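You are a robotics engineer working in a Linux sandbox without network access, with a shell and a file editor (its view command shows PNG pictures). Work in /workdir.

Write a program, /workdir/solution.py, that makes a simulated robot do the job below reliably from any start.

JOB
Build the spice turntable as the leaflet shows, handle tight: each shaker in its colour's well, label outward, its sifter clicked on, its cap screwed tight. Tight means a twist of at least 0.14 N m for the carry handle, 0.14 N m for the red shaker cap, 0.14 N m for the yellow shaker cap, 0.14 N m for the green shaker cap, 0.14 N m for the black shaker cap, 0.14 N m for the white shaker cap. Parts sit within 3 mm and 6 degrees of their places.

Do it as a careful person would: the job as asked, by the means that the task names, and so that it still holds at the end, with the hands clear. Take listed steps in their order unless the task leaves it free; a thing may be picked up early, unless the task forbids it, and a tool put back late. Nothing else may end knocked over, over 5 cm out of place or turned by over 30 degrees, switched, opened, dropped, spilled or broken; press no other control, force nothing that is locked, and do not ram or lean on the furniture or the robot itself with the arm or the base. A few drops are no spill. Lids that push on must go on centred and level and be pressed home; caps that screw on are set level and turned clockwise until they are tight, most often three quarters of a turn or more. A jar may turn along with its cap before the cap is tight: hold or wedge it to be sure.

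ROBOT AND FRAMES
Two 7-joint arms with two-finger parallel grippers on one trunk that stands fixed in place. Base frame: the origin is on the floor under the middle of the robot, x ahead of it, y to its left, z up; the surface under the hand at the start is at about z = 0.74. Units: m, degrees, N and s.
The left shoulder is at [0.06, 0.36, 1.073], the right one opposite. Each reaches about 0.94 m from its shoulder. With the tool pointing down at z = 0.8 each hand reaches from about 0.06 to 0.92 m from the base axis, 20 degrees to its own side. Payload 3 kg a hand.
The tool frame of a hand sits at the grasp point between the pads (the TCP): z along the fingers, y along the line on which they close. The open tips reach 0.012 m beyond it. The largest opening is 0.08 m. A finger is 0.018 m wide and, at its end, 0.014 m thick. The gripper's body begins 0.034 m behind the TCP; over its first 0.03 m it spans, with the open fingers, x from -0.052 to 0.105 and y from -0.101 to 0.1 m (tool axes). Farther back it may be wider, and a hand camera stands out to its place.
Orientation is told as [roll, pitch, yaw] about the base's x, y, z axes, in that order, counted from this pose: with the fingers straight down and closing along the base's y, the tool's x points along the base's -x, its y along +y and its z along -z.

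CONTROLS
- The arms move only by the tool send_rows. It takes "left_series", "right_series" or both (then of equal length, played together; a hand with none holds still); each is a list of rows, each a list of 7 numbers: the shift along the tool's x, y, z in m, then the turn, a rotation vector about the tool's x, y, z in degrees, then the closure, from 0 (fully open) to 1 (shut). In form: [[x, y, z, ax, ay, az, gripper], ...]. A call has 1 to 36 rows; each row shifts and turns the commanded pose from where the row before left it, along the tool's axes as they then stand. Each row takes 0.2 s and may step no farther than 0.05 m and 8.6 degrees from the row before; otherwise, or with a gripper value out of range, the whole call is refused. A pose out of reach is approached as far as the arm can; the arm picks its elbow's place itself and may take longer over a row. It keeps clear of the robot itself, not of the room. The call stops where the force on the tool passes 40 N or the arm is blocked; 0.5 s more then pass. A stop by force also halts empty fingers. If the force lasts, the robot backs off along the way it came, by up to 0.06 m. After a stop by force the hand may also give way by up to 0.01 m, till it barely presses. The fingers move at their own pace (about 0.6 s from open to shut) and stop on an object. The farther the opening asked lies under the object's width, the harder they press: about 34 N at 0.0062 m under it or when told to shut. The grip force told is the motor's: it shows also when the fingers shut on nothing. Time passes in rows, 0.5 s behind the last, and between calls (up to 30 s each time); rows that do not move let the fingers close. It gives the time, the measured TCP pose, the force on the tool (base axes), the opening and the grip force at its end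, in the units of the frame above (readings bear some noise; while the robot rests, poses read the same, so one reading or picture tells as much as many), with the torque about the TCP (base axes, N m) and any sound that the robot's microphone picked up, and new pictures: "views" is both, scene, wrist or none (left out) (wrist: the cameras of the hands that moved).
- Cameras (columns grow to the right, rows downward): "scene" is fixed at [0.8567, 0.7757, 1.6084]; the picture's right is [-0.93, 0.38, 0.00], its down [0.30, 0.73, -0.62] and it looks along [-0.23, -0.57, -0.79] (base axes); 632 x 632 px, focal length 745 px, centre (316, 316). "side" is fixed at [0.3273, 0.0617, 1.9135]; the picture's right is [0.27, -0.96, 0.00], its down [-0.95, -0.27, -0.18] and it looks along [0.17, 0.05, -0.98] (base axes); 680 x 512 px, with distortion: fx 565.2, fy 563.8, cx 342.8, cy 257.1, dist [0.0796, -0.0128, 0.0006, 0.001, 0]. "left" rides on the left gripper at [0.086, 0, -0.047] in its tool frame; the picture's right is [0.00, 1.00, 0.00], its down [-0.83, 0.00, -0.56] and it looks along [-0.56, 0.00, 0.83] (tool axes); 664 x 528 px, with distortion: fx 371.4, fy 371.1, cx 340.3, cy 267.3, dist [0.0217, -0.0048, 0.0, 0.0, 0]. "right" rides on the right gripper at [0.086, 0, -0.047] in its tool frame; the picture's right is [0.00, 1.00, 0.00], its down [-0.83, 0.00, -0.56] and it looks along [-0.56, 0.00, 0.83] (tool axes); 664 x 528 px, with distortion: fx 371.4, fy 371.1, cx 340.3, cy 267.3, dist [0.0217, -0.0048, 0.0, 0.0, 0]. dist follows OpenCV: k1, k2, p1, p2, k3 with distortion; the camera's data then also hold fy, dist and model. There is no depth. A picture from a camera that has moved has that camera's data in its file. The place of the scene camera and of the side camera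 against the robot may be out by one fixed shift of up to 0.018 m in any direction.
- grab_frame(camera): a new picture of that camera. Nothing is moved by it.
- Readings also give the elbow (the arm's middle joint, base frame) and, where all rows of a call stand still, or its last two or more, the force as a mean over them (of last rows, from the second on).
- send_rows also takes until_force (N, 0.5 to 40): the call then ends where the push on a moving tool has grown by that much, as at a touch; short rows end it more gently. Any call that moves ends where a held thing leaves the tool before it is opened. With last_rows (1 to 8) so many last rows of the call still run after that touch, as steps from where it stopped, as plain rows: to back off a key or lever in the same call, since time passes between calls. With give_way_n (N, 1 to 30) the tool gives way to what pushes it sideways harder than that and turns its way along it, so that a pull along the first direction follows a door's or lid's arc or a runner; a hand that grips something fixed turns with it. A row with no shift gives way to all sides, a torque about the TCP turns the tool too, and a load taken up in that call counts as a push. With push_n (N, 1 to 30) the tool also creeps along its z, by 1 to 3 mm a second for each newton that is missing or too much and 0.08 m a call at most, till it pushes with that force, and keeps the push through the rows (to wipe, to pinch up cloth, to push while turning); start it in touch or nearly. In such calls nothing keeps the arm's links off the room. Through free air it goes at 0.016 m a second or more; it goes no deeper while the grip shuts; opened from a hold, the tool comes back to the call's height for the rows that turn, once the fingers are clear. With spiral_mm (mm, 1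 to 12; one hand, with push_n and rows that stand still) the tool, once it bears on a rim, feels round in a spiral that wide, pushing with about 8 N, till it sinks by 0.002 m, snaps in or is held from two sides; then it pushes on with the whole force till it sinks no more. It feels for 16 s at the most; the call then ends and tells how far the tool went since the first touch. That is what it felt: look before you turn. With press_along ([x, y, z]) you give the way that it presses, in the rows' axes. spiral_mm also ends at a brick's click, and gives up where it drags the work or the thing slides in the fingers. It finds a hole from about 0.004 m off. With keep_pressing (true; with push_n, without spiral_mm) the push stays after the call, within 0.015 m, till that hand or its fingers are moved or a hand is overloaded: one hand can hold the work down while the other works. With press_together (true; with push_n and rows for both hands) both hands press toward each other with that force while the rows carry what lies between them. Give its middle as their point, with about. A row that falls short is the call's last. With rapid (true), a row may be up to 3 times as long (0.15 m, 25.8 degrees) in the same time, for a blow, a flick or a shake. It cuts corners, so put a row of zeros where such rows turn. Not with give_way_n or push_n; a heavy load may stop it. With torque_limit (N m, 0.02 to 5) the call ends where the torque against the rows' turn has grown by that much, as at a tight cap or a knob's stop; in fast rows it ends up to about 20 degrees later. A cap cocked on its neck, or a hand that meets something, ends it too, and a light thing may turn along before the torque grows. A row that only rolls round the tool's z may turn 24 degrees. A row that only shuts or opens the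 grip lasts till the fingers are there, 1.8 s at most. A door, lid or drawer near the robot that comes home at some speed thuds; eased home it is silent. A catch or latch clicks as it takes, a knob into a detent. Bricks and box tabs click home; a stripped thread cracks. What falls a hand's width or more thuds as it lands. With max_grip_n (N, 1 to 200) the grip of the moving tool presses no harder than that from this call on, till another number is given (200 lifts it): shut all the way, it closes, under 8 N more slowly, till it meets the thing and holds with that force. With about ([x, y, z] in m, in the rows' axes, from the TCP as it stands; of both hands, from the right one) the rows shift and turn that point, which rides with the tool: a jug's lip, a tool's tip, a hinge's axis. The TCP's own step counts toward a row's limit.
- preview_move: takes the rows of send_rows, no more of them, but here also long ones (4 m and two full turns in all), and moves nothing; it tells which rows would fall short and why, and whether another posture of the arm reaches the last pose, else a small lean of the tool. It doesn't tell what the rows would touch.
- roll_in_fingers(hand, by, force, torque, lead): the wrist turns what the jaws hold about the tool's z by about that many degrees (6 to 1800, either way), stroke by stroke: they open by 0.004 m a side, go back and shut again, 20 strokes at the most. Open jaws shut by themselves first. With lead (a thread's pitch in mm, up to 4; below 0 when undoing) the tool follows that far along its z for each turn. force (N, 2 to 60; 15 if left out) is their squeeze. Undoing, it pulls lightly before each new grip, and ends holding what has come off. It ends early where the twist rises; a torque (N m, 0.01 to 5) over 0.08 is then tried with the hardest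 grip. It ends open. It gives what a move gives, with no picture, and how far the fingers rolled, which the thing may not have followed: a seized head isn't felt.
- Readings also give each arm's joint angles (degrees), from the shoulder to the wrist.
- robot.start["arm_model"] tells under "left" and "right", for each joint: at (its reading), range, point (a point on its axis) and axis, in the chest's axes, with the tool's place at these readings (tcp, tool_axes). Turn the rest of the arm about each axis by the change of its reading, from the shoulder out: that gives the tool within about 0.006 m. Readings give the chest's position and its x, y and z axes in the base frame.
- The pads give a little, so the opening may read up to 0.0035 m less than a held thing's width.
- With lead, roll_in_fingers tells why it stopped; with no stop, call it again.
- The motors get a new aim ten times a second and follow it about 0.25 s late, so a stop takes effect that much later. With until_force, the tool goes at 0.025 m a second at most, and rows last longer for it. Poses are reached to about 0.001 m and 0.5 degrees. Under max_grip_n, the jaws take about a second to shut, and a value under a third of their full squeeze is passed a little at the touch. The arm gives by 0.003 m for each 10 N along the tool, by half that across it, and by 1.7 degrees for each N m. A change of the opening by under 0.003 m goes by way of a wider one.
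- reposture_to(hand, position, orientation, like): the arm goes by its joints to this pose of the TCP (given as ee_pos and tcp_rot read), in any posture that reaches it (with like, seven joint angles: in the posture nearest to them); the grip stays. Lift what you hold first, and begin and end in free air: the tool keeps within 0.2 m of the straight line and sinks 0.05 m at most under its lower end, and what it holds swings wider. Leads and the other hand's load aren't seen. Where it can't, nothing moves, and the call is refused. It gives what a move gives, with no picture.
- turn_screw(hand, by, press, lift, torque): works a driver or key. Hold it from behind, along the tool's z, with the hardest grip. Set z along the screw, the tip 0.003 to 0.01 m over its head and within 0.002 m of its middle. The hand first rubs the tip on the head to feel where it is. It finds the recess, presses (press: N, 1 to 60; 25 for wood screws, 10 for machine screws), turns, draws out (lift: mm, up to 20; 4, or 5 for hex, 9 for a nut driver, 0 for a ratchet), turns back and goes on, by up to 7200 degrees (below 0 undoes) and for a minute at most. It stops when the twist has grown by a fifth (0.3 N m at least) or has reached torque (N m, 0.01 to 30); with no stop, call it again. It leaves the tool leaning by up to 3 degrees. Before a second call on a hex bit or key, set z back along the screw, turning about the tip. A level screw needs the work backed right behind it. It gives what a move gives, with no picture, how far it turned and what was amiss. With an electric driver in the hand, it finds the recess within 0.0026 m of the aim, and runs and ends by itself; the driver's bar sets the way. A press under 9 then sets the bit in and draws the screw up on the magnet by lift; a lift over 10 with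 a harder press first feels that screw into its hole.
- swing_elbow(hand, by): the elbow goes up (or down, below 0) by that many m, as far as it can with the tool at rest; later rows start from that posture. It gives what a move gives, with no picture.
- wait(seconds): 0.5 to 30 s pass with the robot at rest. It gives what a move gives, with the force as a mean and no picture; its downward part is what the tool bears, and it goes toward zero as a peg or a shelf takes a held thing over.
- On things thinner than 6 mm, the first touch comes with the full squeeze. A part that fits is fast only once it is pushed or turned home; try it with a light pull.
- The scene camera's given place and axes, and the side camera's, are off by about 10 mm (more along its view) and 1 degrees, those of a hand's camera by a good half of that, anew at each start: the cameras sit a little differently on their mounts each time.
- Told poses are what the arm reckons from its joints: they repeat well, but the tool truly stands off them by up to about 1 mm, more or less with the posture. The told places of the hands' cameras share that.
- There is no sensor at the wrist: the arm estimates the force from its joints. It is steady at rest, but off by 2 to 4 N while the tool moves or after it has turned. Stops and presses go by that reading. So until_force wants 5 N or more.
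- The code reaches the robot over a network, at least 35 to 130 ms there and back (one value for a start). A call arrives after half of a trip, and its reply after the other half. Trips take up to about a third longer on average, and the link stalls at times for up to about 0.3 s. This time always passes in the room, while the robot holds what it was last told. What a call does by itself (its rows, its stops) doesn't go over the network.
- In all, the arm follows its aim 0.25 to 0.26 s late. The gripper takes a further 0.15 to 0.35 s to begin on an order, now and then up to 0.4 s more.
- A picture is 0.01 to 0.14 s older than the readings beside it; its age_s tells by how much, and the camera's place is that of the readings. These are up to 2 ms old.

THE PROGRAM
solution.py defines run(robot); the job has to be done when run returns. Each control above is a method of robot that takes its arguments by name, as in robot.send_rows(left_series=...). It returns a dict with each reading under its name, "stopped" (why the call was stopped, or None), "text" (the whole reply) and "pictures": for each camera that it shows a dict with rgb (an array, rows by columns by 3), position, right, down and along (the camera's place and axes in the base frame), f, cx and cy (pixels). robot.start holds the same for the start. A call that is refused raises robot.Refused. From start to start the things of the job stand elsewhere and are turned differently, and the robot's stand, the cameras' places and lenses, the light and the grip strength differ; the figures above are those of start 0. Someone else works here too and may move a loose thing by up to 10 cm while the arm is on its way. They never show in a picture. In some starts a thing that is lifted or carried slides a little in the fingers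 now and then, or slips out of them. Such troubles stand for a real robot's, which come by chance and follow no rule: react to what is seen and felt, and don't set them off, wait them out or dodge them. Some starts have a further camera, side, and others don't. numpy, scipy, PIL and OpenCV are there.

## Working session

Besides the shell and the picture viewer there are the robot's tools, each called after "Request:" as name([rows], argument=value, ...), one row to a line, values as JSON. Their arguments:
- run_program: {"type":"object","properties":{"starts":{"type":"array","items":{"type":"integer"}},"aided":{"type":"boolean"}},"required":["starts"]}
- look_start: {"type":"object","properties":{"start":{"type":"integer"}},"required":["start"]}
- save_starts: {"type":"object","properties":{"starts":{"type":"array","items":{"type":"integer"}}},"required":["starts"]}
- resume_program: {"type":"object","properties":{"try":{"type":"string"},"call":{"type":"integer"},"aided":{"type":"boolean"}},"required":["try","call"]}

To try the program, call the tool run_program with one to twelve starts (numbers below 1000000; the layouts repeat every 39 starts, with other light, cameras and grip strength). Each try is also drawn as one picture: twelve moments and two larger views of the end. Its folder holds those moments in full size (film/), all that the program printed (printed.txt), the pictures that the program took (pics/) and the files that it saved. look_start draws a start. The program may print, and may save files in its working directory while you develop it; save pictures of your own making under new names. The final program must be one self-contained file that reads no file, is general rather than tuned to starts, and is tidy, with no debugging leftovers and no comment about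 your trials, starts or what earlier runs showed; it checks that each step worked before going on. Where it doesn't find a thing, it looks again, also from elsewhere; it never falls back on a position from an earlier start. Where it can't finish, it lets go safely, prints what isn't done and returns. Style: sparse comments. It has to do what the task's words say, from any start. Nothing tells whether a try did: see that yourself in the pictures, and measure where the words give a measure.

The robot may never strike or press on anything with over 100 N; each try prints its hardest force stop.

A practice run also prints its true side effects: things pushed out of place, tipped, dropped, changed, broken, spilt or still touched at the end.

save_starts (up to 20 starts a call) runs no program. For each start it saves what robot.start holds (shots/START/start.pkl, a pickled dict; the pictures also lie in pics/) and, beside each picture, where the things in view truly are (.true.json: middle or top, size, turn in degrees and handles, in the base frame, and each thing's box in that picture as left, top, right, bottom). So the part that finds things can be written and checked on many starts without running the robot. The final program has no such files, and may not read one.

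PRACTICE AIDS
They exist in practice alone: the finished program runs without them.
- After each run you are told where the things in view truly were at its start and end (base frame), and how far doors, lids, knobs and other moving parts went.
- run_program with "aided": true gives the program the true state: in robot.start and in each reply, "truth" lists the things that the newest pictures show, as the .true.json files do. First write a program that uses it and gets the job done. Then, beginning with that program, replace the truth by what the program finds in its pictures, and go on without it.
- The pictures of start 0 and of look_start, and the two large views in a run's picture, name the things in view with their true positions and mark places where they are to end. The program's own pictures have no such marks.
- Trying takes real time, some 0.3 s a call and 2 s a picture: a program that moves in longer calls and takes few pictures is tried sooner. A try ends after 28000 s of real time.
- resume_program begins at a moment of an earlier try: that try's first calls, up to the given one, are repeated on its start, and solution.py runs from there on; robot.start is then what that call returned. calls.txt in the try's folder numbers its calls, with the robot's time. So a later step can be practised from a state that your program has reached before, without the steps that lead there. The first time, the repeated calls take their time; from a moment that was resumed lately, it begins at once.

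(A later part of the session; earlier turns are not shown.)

Request:
run_program(starts=[8,12,18,1], aided=true)

```text
start 8: the program ran to its end; ended at 656 s after 482 calls; force stops 0; side effects: none; picture: runs/032_start8/film.png
truly, at the start (base frame, m): turntable foot middle [0.69, 0.22, 0.784], turned -90.0 degrees; bearing ring middle [0.74, 0.355, 0.756], turned -90.0 degrees; turntable deck middle [0.65, 0.527, 0.766], turned 173.0 degrees; chili shaker middle [0.421, 0.367, 0.761], turned -2.0 degrees; mustard shaker middle [0.55, 0.237, 0.793], turned 88.0 degrees; dill shaker middle [0.506, 0.044, 0.793], turned -123.0 degrees; pepper shaker middle [0.602, 0.355, 0.793], turned 119.0 degrees; garlic shaker middle [0.566, -0.198, 0.781], turned 30.0 degrees; red sifter middle [0.43, 0.122, 0.744], turned -78.0 degrees; red shaker cap middle [0.605, 0.063, 0.762], turned 91.0 degrees; yellow sifter middle [0.729, 0.063, 0.756], turned -3.0 degrees; yellow shaker cap middle [0.607, -0.112, 0.762], turned -99.0 degrees; green sifter middle [0.858, -0.071, 0.744], turned -45.0 degrees; green shaker cap middle [0.545, -0.068, 0.762], turned -163.0 degrees; black sifter middle [0.601, -0.029, 0.756], turned 89.0 degrees; black shaker cap middle [0.479, -0.146, 0.757], turned -79.0 degrees
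truly, at the end (base frame, m): turntable foot middle [0.69, 0.22, 0.784], turned -90.0 degrees; bearing ring middle [0.69, 0.219, 0.774], turned -76.0 degrees; turntable deck middle [0.69, 0.219, 0.793], turned 150.0 degrees; chili shaker middle [0.72, 0.273, 0.827], turned 151.0 degrees; mustard shaker middle [0.648, 0.265, 0.827], turned -137.0 degrees; dill shaker middle [0.633, 0.194, 0.827], turned -65.0 degrees; pepper shaker middle [0.696, 0.158, 0.827], turned 6.0 degrees; garlic shaker middle [0.75, 0.207, 0.827], turned 78.0 degrees; red sifter middle [0.43, 0.122, 0.744], turned -78.0 degrees; red shaker cap middle [0.53, 0.06, 0.762], turned 92.0 degrees; yellow sifter middle [0.648, 0.265, 0.867], turned -3.0 degrees; yellow shaker cap middle [0.351, -0.16, 0.75], turned -114.0 degrees; green sifter middle [0.709, 0.001, 0.756], turned -105.0 degrees; green shaker cap middle [0.545, -0.068, 0.762], turned -163.0 degrees; black sifter middle [0.413, -0.02, 0.744], turned 104.0 degrees; black shaker cap middle [0.479, -0.146, 0.757], turned -79.0 degrees
Stopped: there is no way to take hold of the green sifter
Not fitted: red sifter, green sifter, black sifter, white sifter, red cap, yellow cap, green cap, black cap, white cap, handle
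sim 656.3 real 1067 cpu 320 calls 482

start 12: the program ran to its end; ended at 2065 s after 1598 calls; force stops 0; side effects: none; picture: runs/032_start12/film.png
truly, at the start (base frame, m): turntable foot middle [0.74, 0.12, 0.784], turned -90.0 degrees; bearing ring middle [0.577, 0.362, 0.756], turned 82.0 degrees; turntable deck middle [0.781, 0.446, 0.766], turned 92.0 degrees; chili shaker middle [0.465, 0.242, 0.761], turned -19.0 degrees; mustard shaker middle [0.473, -0.078, 0.761], turned 92.0 degrees; dill shaker middle [0.507, 0.19, 0.781], turned -16.0 degrees; pepper shaker middle [0.773, 0.27, 0.793], turned 132.0 degrees; garlic shaker middle [0.873, -0.241, 0.781], turned 170.0 degrees; red sifter middle [0.735, -0.06, 0.756], turned 44.0 degrees; red shaker cap middle [0.789, 0.003, 0.762], turned 10.0 degrees; yellow sifter middle [0.653, -0.09, 0.756], turned -100.0 degrees; yellow shaker cap middle [0.702, -0.317, 0.75], turned -106.0 degrees; green sifter middle [0.637, -0.267, 0.753], turned -5.0 degrees; green shaker cap middle [0.529, 0.003, 0.758], turned -131.0 degrees; black sifter middle [0.654, -0.146, 0.756], turned 9.0 degrees; black shaker cap middle [0.511, -0.179, 0.75], turned -48.0 degrees
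truly, at the end (base frame, m): turntable foot middle [0.74, 0.12, 0.784], turned -90.0 degrees; bearing ring middle [0.74, 0.12, 0.774], turned 82.0 degrees; turntable deck middle [0.741, 0.12, 0.793], turned 89.0 degrees; chili shaker middle [0.802, 0.118, 0.827], turned 89.0 degrees; mustard shaker middle [0.761, 0.179, 0.827], turned 161.0 degrees; dill shaker middle [0.691, 0.158, 0.827], turned -127.0 degrees; pepper shaker middle [0.69, 0.084, 0.827], turned -55.0 degrees; garlic shaker middle [0.759, 0.06, 0.827], turned 16.0 degrees; red sifter middle [0.64, -0.098, 0.756], turned 44.0 degrees; red shaker cap middle [0.401, -0.26, 0.75], turned -64.0 degrees; yellow sifter middle [0.761, 0.179, 0.867], turned -69.0 degrees; yellow shaker cap middle [0.702, -0.317, 0.75], turned -106.0 degrees; green sifter middle [0.691, 0.158, 0.867], turned -145.0 degrees; green shaker cap middle [0.44, -0.039, 0.75], turned 137.0 degrees; black sifter middle [0.69, 0.084, 0.867], turned 55.0 degrees; black shaker cap middle [0.497, -0.155, 0.75], turned -46.0 degrees
Stopped: the red sifter could not be taken up
Not fitted: red sifter, red cap, yellow cap, green cap, black cap, white cap, handle
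sim 2064.5 real 2857 cpu 700 calls 1598

start 18: the program ran to its end; ended at 1230 s after 1052 calls; force stops 0; side effects: none; picture: runs/032_start18/film.png
truly, at the start (base frame, m): turntable foot middle [0.69, 0.07, 0.784], turned -90.0 degrees; bearing ring middle [0.521, 0.312, 0.756], turned -89.0 degrees; turntable deck middle [0.685, 0.348, 0.766], turned -90.0 degrees; chili shaker middle [0.451, 0.224, 0.781], turned 179.0 degrees; mustard shaker middle [0.496, -0.094, 0.793], turned 72.0 degrees; dill shaker middle [0.419, 0.048, 0.761], turned -110.0 degrees; pepper shaker middle [0.571, 0.195, 0.793], turned 83.0 degrees; garlic shaker middle [0.504, -0.345, 0.781], turned -137.0 degrees; red sifter middle [0.737, -0.185, 0.756], turned -111.0 degrees; red shaker cap middle [0.728, -0.078, 0.762], turned -59.0 degrees; yellow sifter middle [0.483, -0.212, 0.753], turned 171.0 degrees; yellow shaker cap middle [0.685, -0.364, 0.75], turned -69.0 degrees; green sifter middle [0.654, -0.062, 0.756], turned 88.0 degrees; green shaker cap middle [0.605, -0.186, 0.762], turned -113.0 degrees; black sifter middle [0.579, -0.358, 0.744], turned -168.0 degrees; black shaker cap middle [0.833, -0.284, 0.75], turned 161.0 degrees
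truly, at the end (base frame, m): turntable foot middle [0.691, 0.069, 0.784], turned -95.0 degrees; bearing ring middle [0.691, 0.069, 0.774], turned -66.0 degrees; turntable deck middle [0.691, 0.069, 0.793], turned -127.0 degrees; chili shaker middle [0.543, -0.028, 0.773], turned -36.0 degrees; mustard shaker middle [0.64, 0.034, 0.827], turned -57.0 degrees; dill shaker middle [0.709, 0.01, 0.827], turned 15.0 degrees; pepper shaker middle [0.753, 0.068, 0.827], turned 87.0 degrees; garlic shaker middle [0.711, 0.128, 0.827], turned 159.0 degrees; red sifter middle [0.52, -0.06, 0.773], turned -36.0 degrees; red shaker cap middle [0.521, -0.059, 0.773], turned -36.0 degrees; yellow sifter middle [0.64, 0.034, 0.867], turned -92.0 degrees; yellow shaker cap middle [0.64, 0.034, 0.864], turned -64.0 degrees; green sifter middle [0.709, 0.01, 0.867], turned 168.0 degrees; green shaker cap middle [0.709, 0.01, 0.864], turned -156.0 degrees; black sifter middle [0.753, 0.068, 0.867], turned -103.0 degrees; black shaker cap middle [0.753, 0.068, 0.864], turned -175.0 degrees
The turntable is built.
sim 1229.7 real 1935 cpu 112 calls 1052

start 1: the program ran to its end; ended at 2610 s after 1522 calls; force stops 0; side effects: none; picture: runs/032_start1/film.png
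truly, at the start (base frame, m): turntable foot middle [0.69, 0.07, 0.784], turned -90.0 degrees; bearing ring middle [0.74, 0.205, 0.756], turned -90.0 degrees; turntable deck middle [0.611, 0.401, 0.766], turned -31.0 degrees; chili shaker middle [0.463, 0.185, 0.781], turned 15.0 degrees; mustard shaker middle [0.453, 0.011, 0.781], turned 30.0 degrees; dill shaker middle [0.539, -0.362, 0.781], turned -126.0 degrees; pepper shaker middle [0.611, 0.189, 0.793], turned 139.0 degrees; garlic shaker middle [0.509, -0.138, 0.793], turned -124.0 degrees; red sifter middle [0.619, -0.229, 0.756], turned -148.0 degrees; red shaker cap middle [0.693, -0.123, 0.762], turned 130.0 degrees; yellow sifter middle [0.582, 0.059, 0.756], turned 179.0 degrees; yellow shaker cap middle [0.461, -0.245, 0.75], turned -50.0 degrees; green sifter middle [0.591, -0.081, 0.756], turned 108.0 degrees; green shaker cap middle [0.745, -0.06, 0.762], turned -90.0 degrees; black sifter middle [0.723, -0.273, 0.756], turned 158.0 degrees; black shaker cap middle [0.828, -0.219, 0.75], turned 72.0 degrees
truly, at the end (base frame, m): turntable foot middle [0.69, 0.07, 0.784], turned -90.0 degrees; bearing ring middle [0.691, 0.07, 0.774], turned -91.0 degrees; turntable deck middle [0.69, 0.069, 0.793], turned -30.0 degrees; chili shaker middle [0.659, 0.016, 0.827], turned -30.0 degrees; mustard shaker middle [0.732, 0.024, 0.827], turned 43.0 degrees; dill shaker middle [0.746, 0.095, 0.827], turned 115.0 degrees; pepper shaker middle [0.683, 0.131, 0.827], turned -173.0 degrees; garlic shaker middle [0.629, 0.082, 0.827], turned -102.0 degrees; red sifter middle [0.659, 0.016, 0.867], turned -103.0 degrees; red shaker cap middle [0.425, -0.108, 0.75], turned 146.0 degrees; yellow sifter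 middle [0.732, 0.024, 0.867], turned -76.0 degrees; yellow shaker cap middle [0.45, -0.251, 0.75], turned 44.0 degrees; green sifter middle [0.746, 0.095, 0.867], turned 139.0 degrees; green shaker cap middle [0.745, -0.06, 0.762], turned -90.0 degrees; black sifter middle [0.683, 0.131, 0.867], turned -127.0 degrees; black shaker cap middle [0.828, -0.219, 0.75], turned 72.0 degrees
Stopped: the white cap could not be taken up
Not fitted: red cap, yellow cap, green cap, black cap, white cap, handle
sim 2609.8 real 4196 cpu 1697 calls 1522
```

```bash
cd /workdir && cat lg.sh && wc -l src/* && ls runs | tail -8 && wc -l runs/032_start*/log.txt
```

```text
#!/bin/bash
# lg.sh run pattern-to-drop
grep -v -E "${2:-NOTHING}" /workdir/runs/$1*/log.txt | cut -c1-${W:-170} | tr -s ' ' | tr -d ",'" | cut -d' ' -f1,3-
  104 src/a_base.py
  176 src/b_shapes.py
  234 src/d_see.py
  177 src/e_scene.py
  209 src/f_hand.py
  147 src/g_plan.py
  318 src/h_work.py
  359 src/i_build.py
   46 src/z_debug.py
 1770 total
030_start18
030_start2
030_start8
031_start2
032_start1
032_start12
032_start18
032_start8
   724 runs/032_start1/log.txt
   766 runs/032_start12/log.txt
   497 runs/032_start18/log.txt
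   231 runs/032_start8/log.txt
  2218 total
```

```bash
cd /workdir && cat src/a_* src/b_* src/g_*
```

```text
"""Builds the spice turntable: ring, deck, shakers, sifters, caps, handle."""
from collections import namedtuple
from contextlib import suppress
from functools import cache, cached_property
from itertools import combinations, islice, product
from operator import attrgetter, itemgetter

import cv2
import numpy as np
from scipy.optimize import least_squares
from scipy.spatial.transform import Rotation

X, Y, Z = np.eye(3)
DOWN = np.diag([-1.0, 1.0, -1.0])


class Trouble(Exception):
    """A step did not work; the caller may try it again."""


class OutOfReach(Trouble):
    """A move was not begun, since the arm could not finish it."""


# ---------------------------------------------------------------- geometry

def unit(v):
    return v / np.maximum(np.linalg.norm(v, axis=-1, keepdims=True), 1e-12)


def wrap(angle, middle=0.0, period=360.0):
    return (angle - middle + period / 2) % period - period / 2 + middle


def heading(v):
    return np.degrees(np.arctan2(v[1], v[0]))


def toward(angle):
    a = np.radians(angle)
    return np.stack([np.cos(a), np.sin(a), np.zeros_like(a)], -1)


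def turn(degrees_about):
    return cv2.Rodrigues(np.radians(np.asarray(degrees_about, float)))[0]


def lean_of(axis):
    """The rotation vector, in degrees, that tips the vertical onto axis."""
    hinge = np.array([-axis[1], axis[0], 0.0])
    size = np.linalg.norm(hinge)
    return (hinge / size if size > 1e-9 else X) * np.degrees(np.arctan2(size, axis[2]))


def at(xy, z):
    return np.array([xy[0], xy[1], z])


def apart(a, b):
    return float(np.hypot(a[0] - b[0], a[1] - b[1]))


class Pose:
    def __init__(self, p=(0.0, 0.0, 0.0), R=np.eye(3)):
        self.p, self.R = np.array(p, float), np.array(R, float)

    def __matmul__(self, other):
        return Pose(self.p + self.R @ other.p, self.R @ other.R)

    def inverse(self):
        return Pose(-self.p @ self.R, self.R.T)

    def out(self, points):
        return points @ self.R.T + self.p

    def into(self, points):
        return (points - self.p) @ self.R

    def shifted(self, by):
        return Pose(self.p + by, self.R)

    def spun(self, angle):
        return Pose(self.p, turn(Z * angle) @ self.R)

    def at_height(self, z):
        return Pose(at(self.p, z), self.R)

    @property
    def axis(self):
        return self.R[:, 2]

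    @property
    def tilt(self):
        return float(np.linalg.norm(lean_of(self.axis)))

    @property
    def yaw(self):
        return heading(turn(-lean_of(self.axis)) @ self.R[:, 0])


def tool_axes(yaw, pitch=0.0):
    return turn(Z * yaw) @ turn(Y * pitch) @ DOWN


# ---------------------------------------------------------------- shapes

class Solid:
    """A drum (half: its radius) or a block (half: two half widths), sized in mm."""

    def __init__(self, half, low, high, bevel=0.0, place=Pose(), opaque=True, drawn=True):
        self.round, self.opaque, self.drawn, self.bevel = np.isscalar(half), opaque, drawn, bevel / 1000
        self.half = np.append(np.broadcast_to(half, 2), (high - low) / 2) / 1000
        self.place = place @ Pose(Z * (low + high) / 2000)

    def distance(self, points):
        local = self.place.into(points)
        out = np.abs(local) - self.half
        if self.round:
            out = np.stack([np.hypot(local[:, 0], local[:, 1]) - self.half[0], out[:, 2]], 1)
        return np.linalg.norm(np.maximum(out, 0), axis=1) + np.minimum(out.max(1), 0)

    def hides(self, points, eye):
        start = self.place.into(points)
        ray = self.place.into(eye) - start + 1e-9
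        half = self.half - 0.0002 - self.bevel / 2
        ends = np.sort([(-half - start) / ray, (half - start) / ray], axis=0)
        enter, leave = np.maximum(ends[0].max(1), 0), np.minimum(ends[1].min(1), 1)
        if self.round:
            start, ray = start[:, :2], ray[:, :2]
            length = (ray ** 2).sum(1)
            nearest = -(start * ray).sum(1) / length
            chord = np.sqrt(np.maximum(nearest ** 2 - ((start ** 2).sum(1) - half[0] ** 2) / length, 0))
            enter, leave = np.maximum(enter, nearest - chord), np.minimum(leave, nearest + chord)
        return enter < leave

    @cached_property
    def creases(self):
        """Points on the edges, with the normals of the two faces that meet there."""
        core, found = self.half - self.bevel, []
        faces = (Z, -Z) if self.half[2] else (Z,)
        if self.round:
            out = toward(180 * spread(np.pi * self.half[0], 60))
            found = [(out * core + face * core, out, face) for face in faces]
        else:
            pairs = list(product((X, Y, -X, -Y), faces))
            pairs += list(product((X, -X), (Y, -Y))) if self.half[2] else []
            for a, b in pairs:
                run = np.abs(np.cross(a, b)) * core
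                found.append(((a + b) * core + np.outer(spread(run.sum(), 30), run), a, b))
        return np.concatenate([np.broadcast_arrays(*edge) for edge in found], 1)

    def outline(self, eye):
        eye = self.place.into(eye)
        points, a, b = self.creases
        along, sight = np.cross(a, b), eye - points
        facing = ((a * sight).sum(1) > 0).astype(int) + ((b * sight).sum(1) > 0)
        shown = facing == 1 if self.bevel else facing > 0
        if not self.half[2]:
            shown = sight[:, 2] > 0
        out = unit(np.cross(along, sight))
        points = points + self.bevel * out * np.sign((out * (a + b)).sum(1, keepdims=True))
        points, along = points[shown], along[shown]
        if self.round and self.half[2] and apart(eye, Z) > 1.5 * self.half[0]:
            graze = np.degrees(np.arccos(self.half[0] / apart(eye, Z)))
            rise = self.half[2] - self.bevel
            for side in (-graze, graze):
                line = toward(heading(eye) + side) * self.half[0] + np.outer(spread(rise, 30), Z * rise)
                points, along = np.vstack([points, line]), np.vstack([along, 0 * line + Z])
        return self.place.out(points), along @ self.place.R.T

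    def skin(self, spacing):
        axes = [np.linspace(-1, 1, int(2 * half / spacing) + 2) for half in self.half]
        grid = np.array(list(product(*axes)))
        grid = grid[np.abs(grid).max(1) == 1]
        if self.round:
            grid[:, :2] = unit(grid[:, :2]) * np.abs(grid[:, :2]).max(1, keepdims=True)
        return self.place.out(grid * self.half)


def spread(half_length, most):
    count = int(np.clip(half_length / 0.0017, 2, most))
    return (np.arange(count) + 0.5) * 2 / count - 1


class Shape:
    """Solids about the z axis, with the origin in the middle of the underside.

    period: the turn after which it looks the same (0: any); sure: the match that leaves no doubt that it is seen.
    """

    def __init__(self, *solids, period=0, sure=0.62):
        self.solids, self.period, self.sure = solids, period, sure
        self.bodies = [solid for solid in solids if solid.half[2]]
        corners = np.vstack([solid.skin(1.0) for solid in solids])
        self.height = corners[:, 2].max()
        self.radius = np.hypot(corners[:, 0], corners[:, 1]).max()

    @cached_property
    def skin(self):
        return np.vstack([body.skin(max(0.005, body.half.max() / 6)) for body in self.bodies])

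    def distance(self, points):
        return np.min([body.distance(points) for body in self.bodies], axis=0)

    def hides(self, points, eye):
        return np.any([body.hides(points, eye) for body in self.bodies if body.opaque], axis=0)

    def outline(self, eye):
        points, along = np.concatenate([solid.outline(eye) for solid in self.solids if solid.drawn], 1)
        shown = ~self.hides(points, eye)
        return points[shown], along[shown]


TABLE = 0.74
BOARD = TABLE + 0.012
COLOURS = ("red", "yellow", "green", "black", "white")
COLOURED = ("shaker", "sifter", "cap")
PARTS = ["foot", "ring", "deck", *(f"{colour} {kind}" for kind in COLOURED for colour in COLOURS), "handle"]
WELLS = {colour: Pose(toward(72.0 * i) * 0.062, turn(Z * 72 * i)) for i, colour in enumerate(COLOURS)}
SHAPES = {
    "board": Shape(Solid((150, 380), 0, 12), period=180),
    "leaflet": Shape(Solid((148.5, 210), 0, 0), Solid((148.5, 210), -180, 0, drawn=False)),
    "foot": Shape(Solid(75, 0, 18), Solid(6, 18, 55.5), Solid(3, 55.5, 63), sure=0.5),
    "ring": Shape(Solid(28, 0, 9), Solid(6.3, 9, 9)),
    "deck": Shape(Solid(90, 0, 7), Solid(14, 7, 28), Solid(6.3, 28, 28),
                  *(Solid((25, 25), 7, 25, place=well) for well in WELLS.values()), period=72, sure=0.5),
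    "shaker": Shape(Solid((21, 21), 0, 66, 4.5, opaque=False), Solid(14.5, 69, 82, opaque=False),
                    Solid(17.3, 69, 69), Solid((18.5, 18.5), 3, 63, 4), Solid(12, 63, 77.5), period=90, sure=0.45),
    "sifter": Shape(Solid(17, 0, 9), Solid(2, 9, 9)),
    "cap": Shape(Solid(21, 0, 20)),
    "handle": Shape(Solid(13, 0, 8), Solid(6, 8, 87), Solid(16, 87, 112, 6), sure=0.52),
    "turntable": Shape(Solid(91, 0, 123)),
}


class Thing:
    def __init__(self, kind, pose, colour=None):
        self.kind, self.shape, self.pose, self.colour = kind, SHAPES[kind], pose, colour
        self.match, self.turned, self.misses = 0.0, 0.0, []
        self.labelled = self.inverted = False

    @property
    def name(self):
        return f"{self.colour} {self.kind}" if self.colour else self.kind

    @property
    def certainty(self):
        return self.match / self.shape.sure

    @property
    def middle(self):
        return self.pose.out(Z * self.shape.height / 2)

    @property
    def skin(self):
        return self.pose.out(self.shape.skin)

    def distance(self, points):
        return self.shape.distance(self.pose.into(points))

    def overlaps(self, other):
        return apart(self.middle, other.middle) < 0.3 and min(
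            a.distance(np.vstack([b.skin, b.middle])).min() for a, b in ((self, other), (other, self))) < -0.004

    def hides(self, points, eye):
        sight = unit(points.mean(0) - eye)
        off = np.linalg.norm(np.cross(self.middle - eye, sight))
        if off > np.hypot(self.shape.radius, self.shape.height / 2) + np.ptp(points, axis=0).max():
            return np.zeros(len(points), bool)
        return self.shape.hides(self.pose.into(points), self.pose.into(eye))


@cache
def fingers(opening):
    """Both fingers, in the tool's frame."""
    return Shape(*(Solid((9, half), low, high, place=Pose(Y * side * (opening / 2 + middle / 1000)))
                   for side in (-1, 1)
                   for middle, half, low, high in ((7, 7, -10, 12), (11, 9, -22, -10), (16, 11, -40, -22))))


# ---------------------------------------------------------------- planning

Grasp = namedtuple("Grasp", "hand tool opening")


def room(hand, tool, opening, things, load=None):
    """The least gap between the arm, with its load, and the things or the table."""
    body, tips = tool.out(GRIPPER_SKIN), tool.out(fingers(round(opening, 3)).skin)
    wrist = hand.wrist(tool)
    forearm = wrist + np.outer((0, 0.05, 0.1, 0.15), unit(hand.shoulder + Z * 0.1 - wrist))
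    low = tips if load is None else np.vstack([tips, tool.out(load)])
    gaps = [body[:, 2].min() - TABLE - 0.002, wrist[2] - TABLE - 0.085]
    if tips[:, 2].min() < TABLE + 0.0005:
        return -1.0
    for thing in things:
        if thing.kind == "board":
            gaps.append(thing.distance(body).min() - 0.002)
            gaps.append(thing.distance(tips[tips[:, 2] < BOARD + 0.0005]).min(initial=1.0))
        elif apart(thing.middle, tool.p) < thing.shape.radius + 0.33:
            top, near = thing.skin[:, 2].max() + 0.03, thing.shape.radius + thing.shape.height + 0.03
            for points, pad in ((body, 0.002), (low, 0.0), (forearm, 0.08)):
                points = points[(points[:, 2] < top + pad) & (np.abs(points - thing.middle).max(1) < near + pad)]
                if len(points):
                    gaps.append(thing.distance(points).min() - pad)
    return min(gaps)


def backed_off(tool, distance):
    """The tool moved upward in the plane of its pads."""
    return tool.shifted(unit(Z - tool.R[2, 1] * tool.R[:, 1]) * distance)


def grasp_options(thing, hand, skew):
    """Tool poses at the thing that lie within skew degrees of its axis, each with a cost."""
    grip, axis = GRIPS[thing.kind], thing.pose.axis
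    lying = thing.pose.tilt > 60
    nudges = [(0, 0, 0), (0, 0, 1.5)]
    if skew > 30:
        nudges += [(0, 0, 3), (0, 0, 4.5), (0, 5, 0), (0, -5, 0), (0, 5, 3), (0, -5, 3)]
    if lying and thing.kind == "shaker":
        nudges = [(along, 0, up) for along in (0, 6, -8) for up in (0, 4, 8)]
    for around in range(0, 360, 90 if thing.kind == "shaker" else 15):
        closing = thing.pose.R @ toward(around)
        if not thing.shape.period and thing.pose.tilt > 3:
            closing = turn(axis * around) @ unit(lean_of(axis))
        if abs(closing[2]) > (0.1 if lying else 0.33):
            continue
        down = unit(closing[2] * closing - Z)
        ways = [turn(closing * pitch) @ down for pitch in range(-55, 56, 5)]
        for way in [-axis] + [way for way in ways if np.cos(np.radians(skew)) <= -way @ axis < 0.9999]:
            off = np.degrees(np.arccos(np.clip(-way @ axis, -1, 1)))
            tool = Pose(thing.pose.out(Z * grip.pinch) - way * grip.depth, np.c_[np.cross(closing, way), closing, way])
            if way[2] < -0.55 and hand.reaches(tool, 0.004):
                cost = abs(off - 50 * lying) / 10 + 6 * abs(closing[2]) + (hand.swivel(tool) / 130) ** 2
                cost += sum(2 * (abs(closing @ R[:, 1]) > 0.9) + 3 * (np.trace(R.T @ tool.R) > 2.8) for R in thing.misses)
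                for along, aside, up in nudges:
                    yield (cost + (abs(along) + abs(aside) + up) / (8 if lying else 2.5), hand,
                           tool.shifted((axis * along + tool.R[:, 0] * aside + Z * up) / 1000))


def grasps(thing, hands, things, skew):
    """Grasps with room for the hand, the best first."""
    width, waiting = GRIPS[thing.kind].width, []
    options = sorted((option for hand in hands for option in grasp_options(thing, hand, skew)), key=itemgetter(0))
    for cost, hand, tool in options[:2500] + [(np.inf, None, None)]:
        waiting.sort(key=itemgetter(0))
        while waiting and waiting[0][0] <= cost:
            yield waiting.pop(0)[1]
        if hand is None or thing.distance(tool.out(GRIPPER_SKIN)).min() < 0.002:
            continue
        for gap in (0.005,) if thing.kind == "deck" else (0.008, 0.003):
            spare = room(hand, tool, width + 2 * gap, things)
            if spare > 0.001:
                spare = min(spare, room(hand, backed_off(tool, 0.03), width + 2 * gap, things))
            if spare > 0.001:
                tight = max(0.012 - spare, 0) * 300 + (0.008 - gap) * 300
                waiting.append((cost + tight, Grasp(hand, tool, width + 2 * gap)))
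            elif spare < -0.005:
                break


def deliveries(hand, thing, hold, seats, things, swivel=0.0):
    """Tool poses that bring the held thing to one of the seats, the best first."""
    def cost(tool):
        outward = abs(tool.axis @ toward(heading(tool.p - hand.shoulder)))
        return ((hand.swivel(tool) - swivel) / 130) ** 2 + 3 * outward ** 2

    tools = [seat @ hold.inverse() for seat in seats]
    for tool in sorted((tool for tool in tools if hand.reaches(tool, 0.004)), key=cost):
        if room(hand, tool, GRIPS[thing.kind].width + 0.01, things) > 0.005:
            yield tool


def any_way_round(seat):
    return [seat.spun(angle) for angle in range(0, 360, 15)]


def free_spots(scene, thing, hands, radius):
    """Level places where the thing can be set down and taken up again, the best first."""
    board = scene["board"]
    spots = board.pose.out(np.array(list(product(np.arange(-0.29, 0.1, 0.02), np.arange(-0.38, 0.5, 0.02), [0]))))
    beyond = (np.abs(board.pose.into(spots)) - board.shape.solids[0].half)[:, :2].max(1)
    spots[:, 2] = np.where(beyond > 0, TABLE, BOARD)
    gap = np.min([other.distance(spots + Z * 0.01) for other in scene.others("board", thing.name)], axis=0)
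    gap = np.minimum(gap, np.linalg.norm((spots - scene["foot"].pose.p)[:, :2], axis=1) - 0.12) - radius
    cost = np.linalg.norm(spots - thing.pose.p, axis=1) / 15 - np.minimum(gap, 0.09)
    chosen = []
    for i in np.argsort(cost):
        tools = [(hand, Pose(spots[i], tool_axes(hand.easy_yaw(spots[i])))) for hand in hands]
        if (gap[i] > 0.025 and abs(beyond[i]) > radius + 0.015 and all(apart(spots[i], spot) > 0.05 for spot in chosen)
                and all(hand.reaches(tool, 0.04) and apart(tool.p, hand.shoulder) > 0.36 for hand, tool in tools)):
            chosen.append(spots[i])
            yield spots[i]


def route(hand, start, goal, things, load=None):
    """A path over the top of the things."""
    def clear(path):
        poses = [pose for a, b in zip([start] + path, path) for pose in hand.between(a, b, 0.025, 14)]
        return all(room(hand, pose, hand.width, things, load) > needed for pose in poses)

    needed = min(0.015, *(room(hand, end, hand.width, things, load) - 0.002 for end in (start, goal)))
    height = max(start.p[2], goal.p[2])
    lowest = np.vstack([GRIPPER_SKIN[::5], Z * 0.015] + ([] if load is None else [load]))
    hang = max(-(lowest @ pose.R[2]).min() for pose in [start] + hand.between(start, goal, 1.0, 20))
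    safe = TABLE + 0.145 + hang if apart(start.p, goal.p) > 0.1 else 0.0
    if min(start.p[2], goal.p[2]) >= safe and clear([goal]):
        return [goal]
    for z in max(height, safe) + np.arange(0, 0.2, 0.025):
        path = [within_reach(hand, end.at_height(z)) for end in (start, goal) if z > end.p[2] + 0.001] + [goal]
        if clear(path):
            return path
    raise OutOfReach("there is no free way for the hand")


def above(hand, tool):
    return within_reach(hand, tool.at_height(TABLE + 0.21))


def within_reach(hand, tool, spare=0.004):
    for _ in range(60):
        if np.linalg.norm(hand.wrist(tool) - hand.shoulder) < 0.708 - spare:
            break
        tool = tool.shifted(-0.005 * toward(heading(tool.p - hand.shoulder)))
    return tool
```

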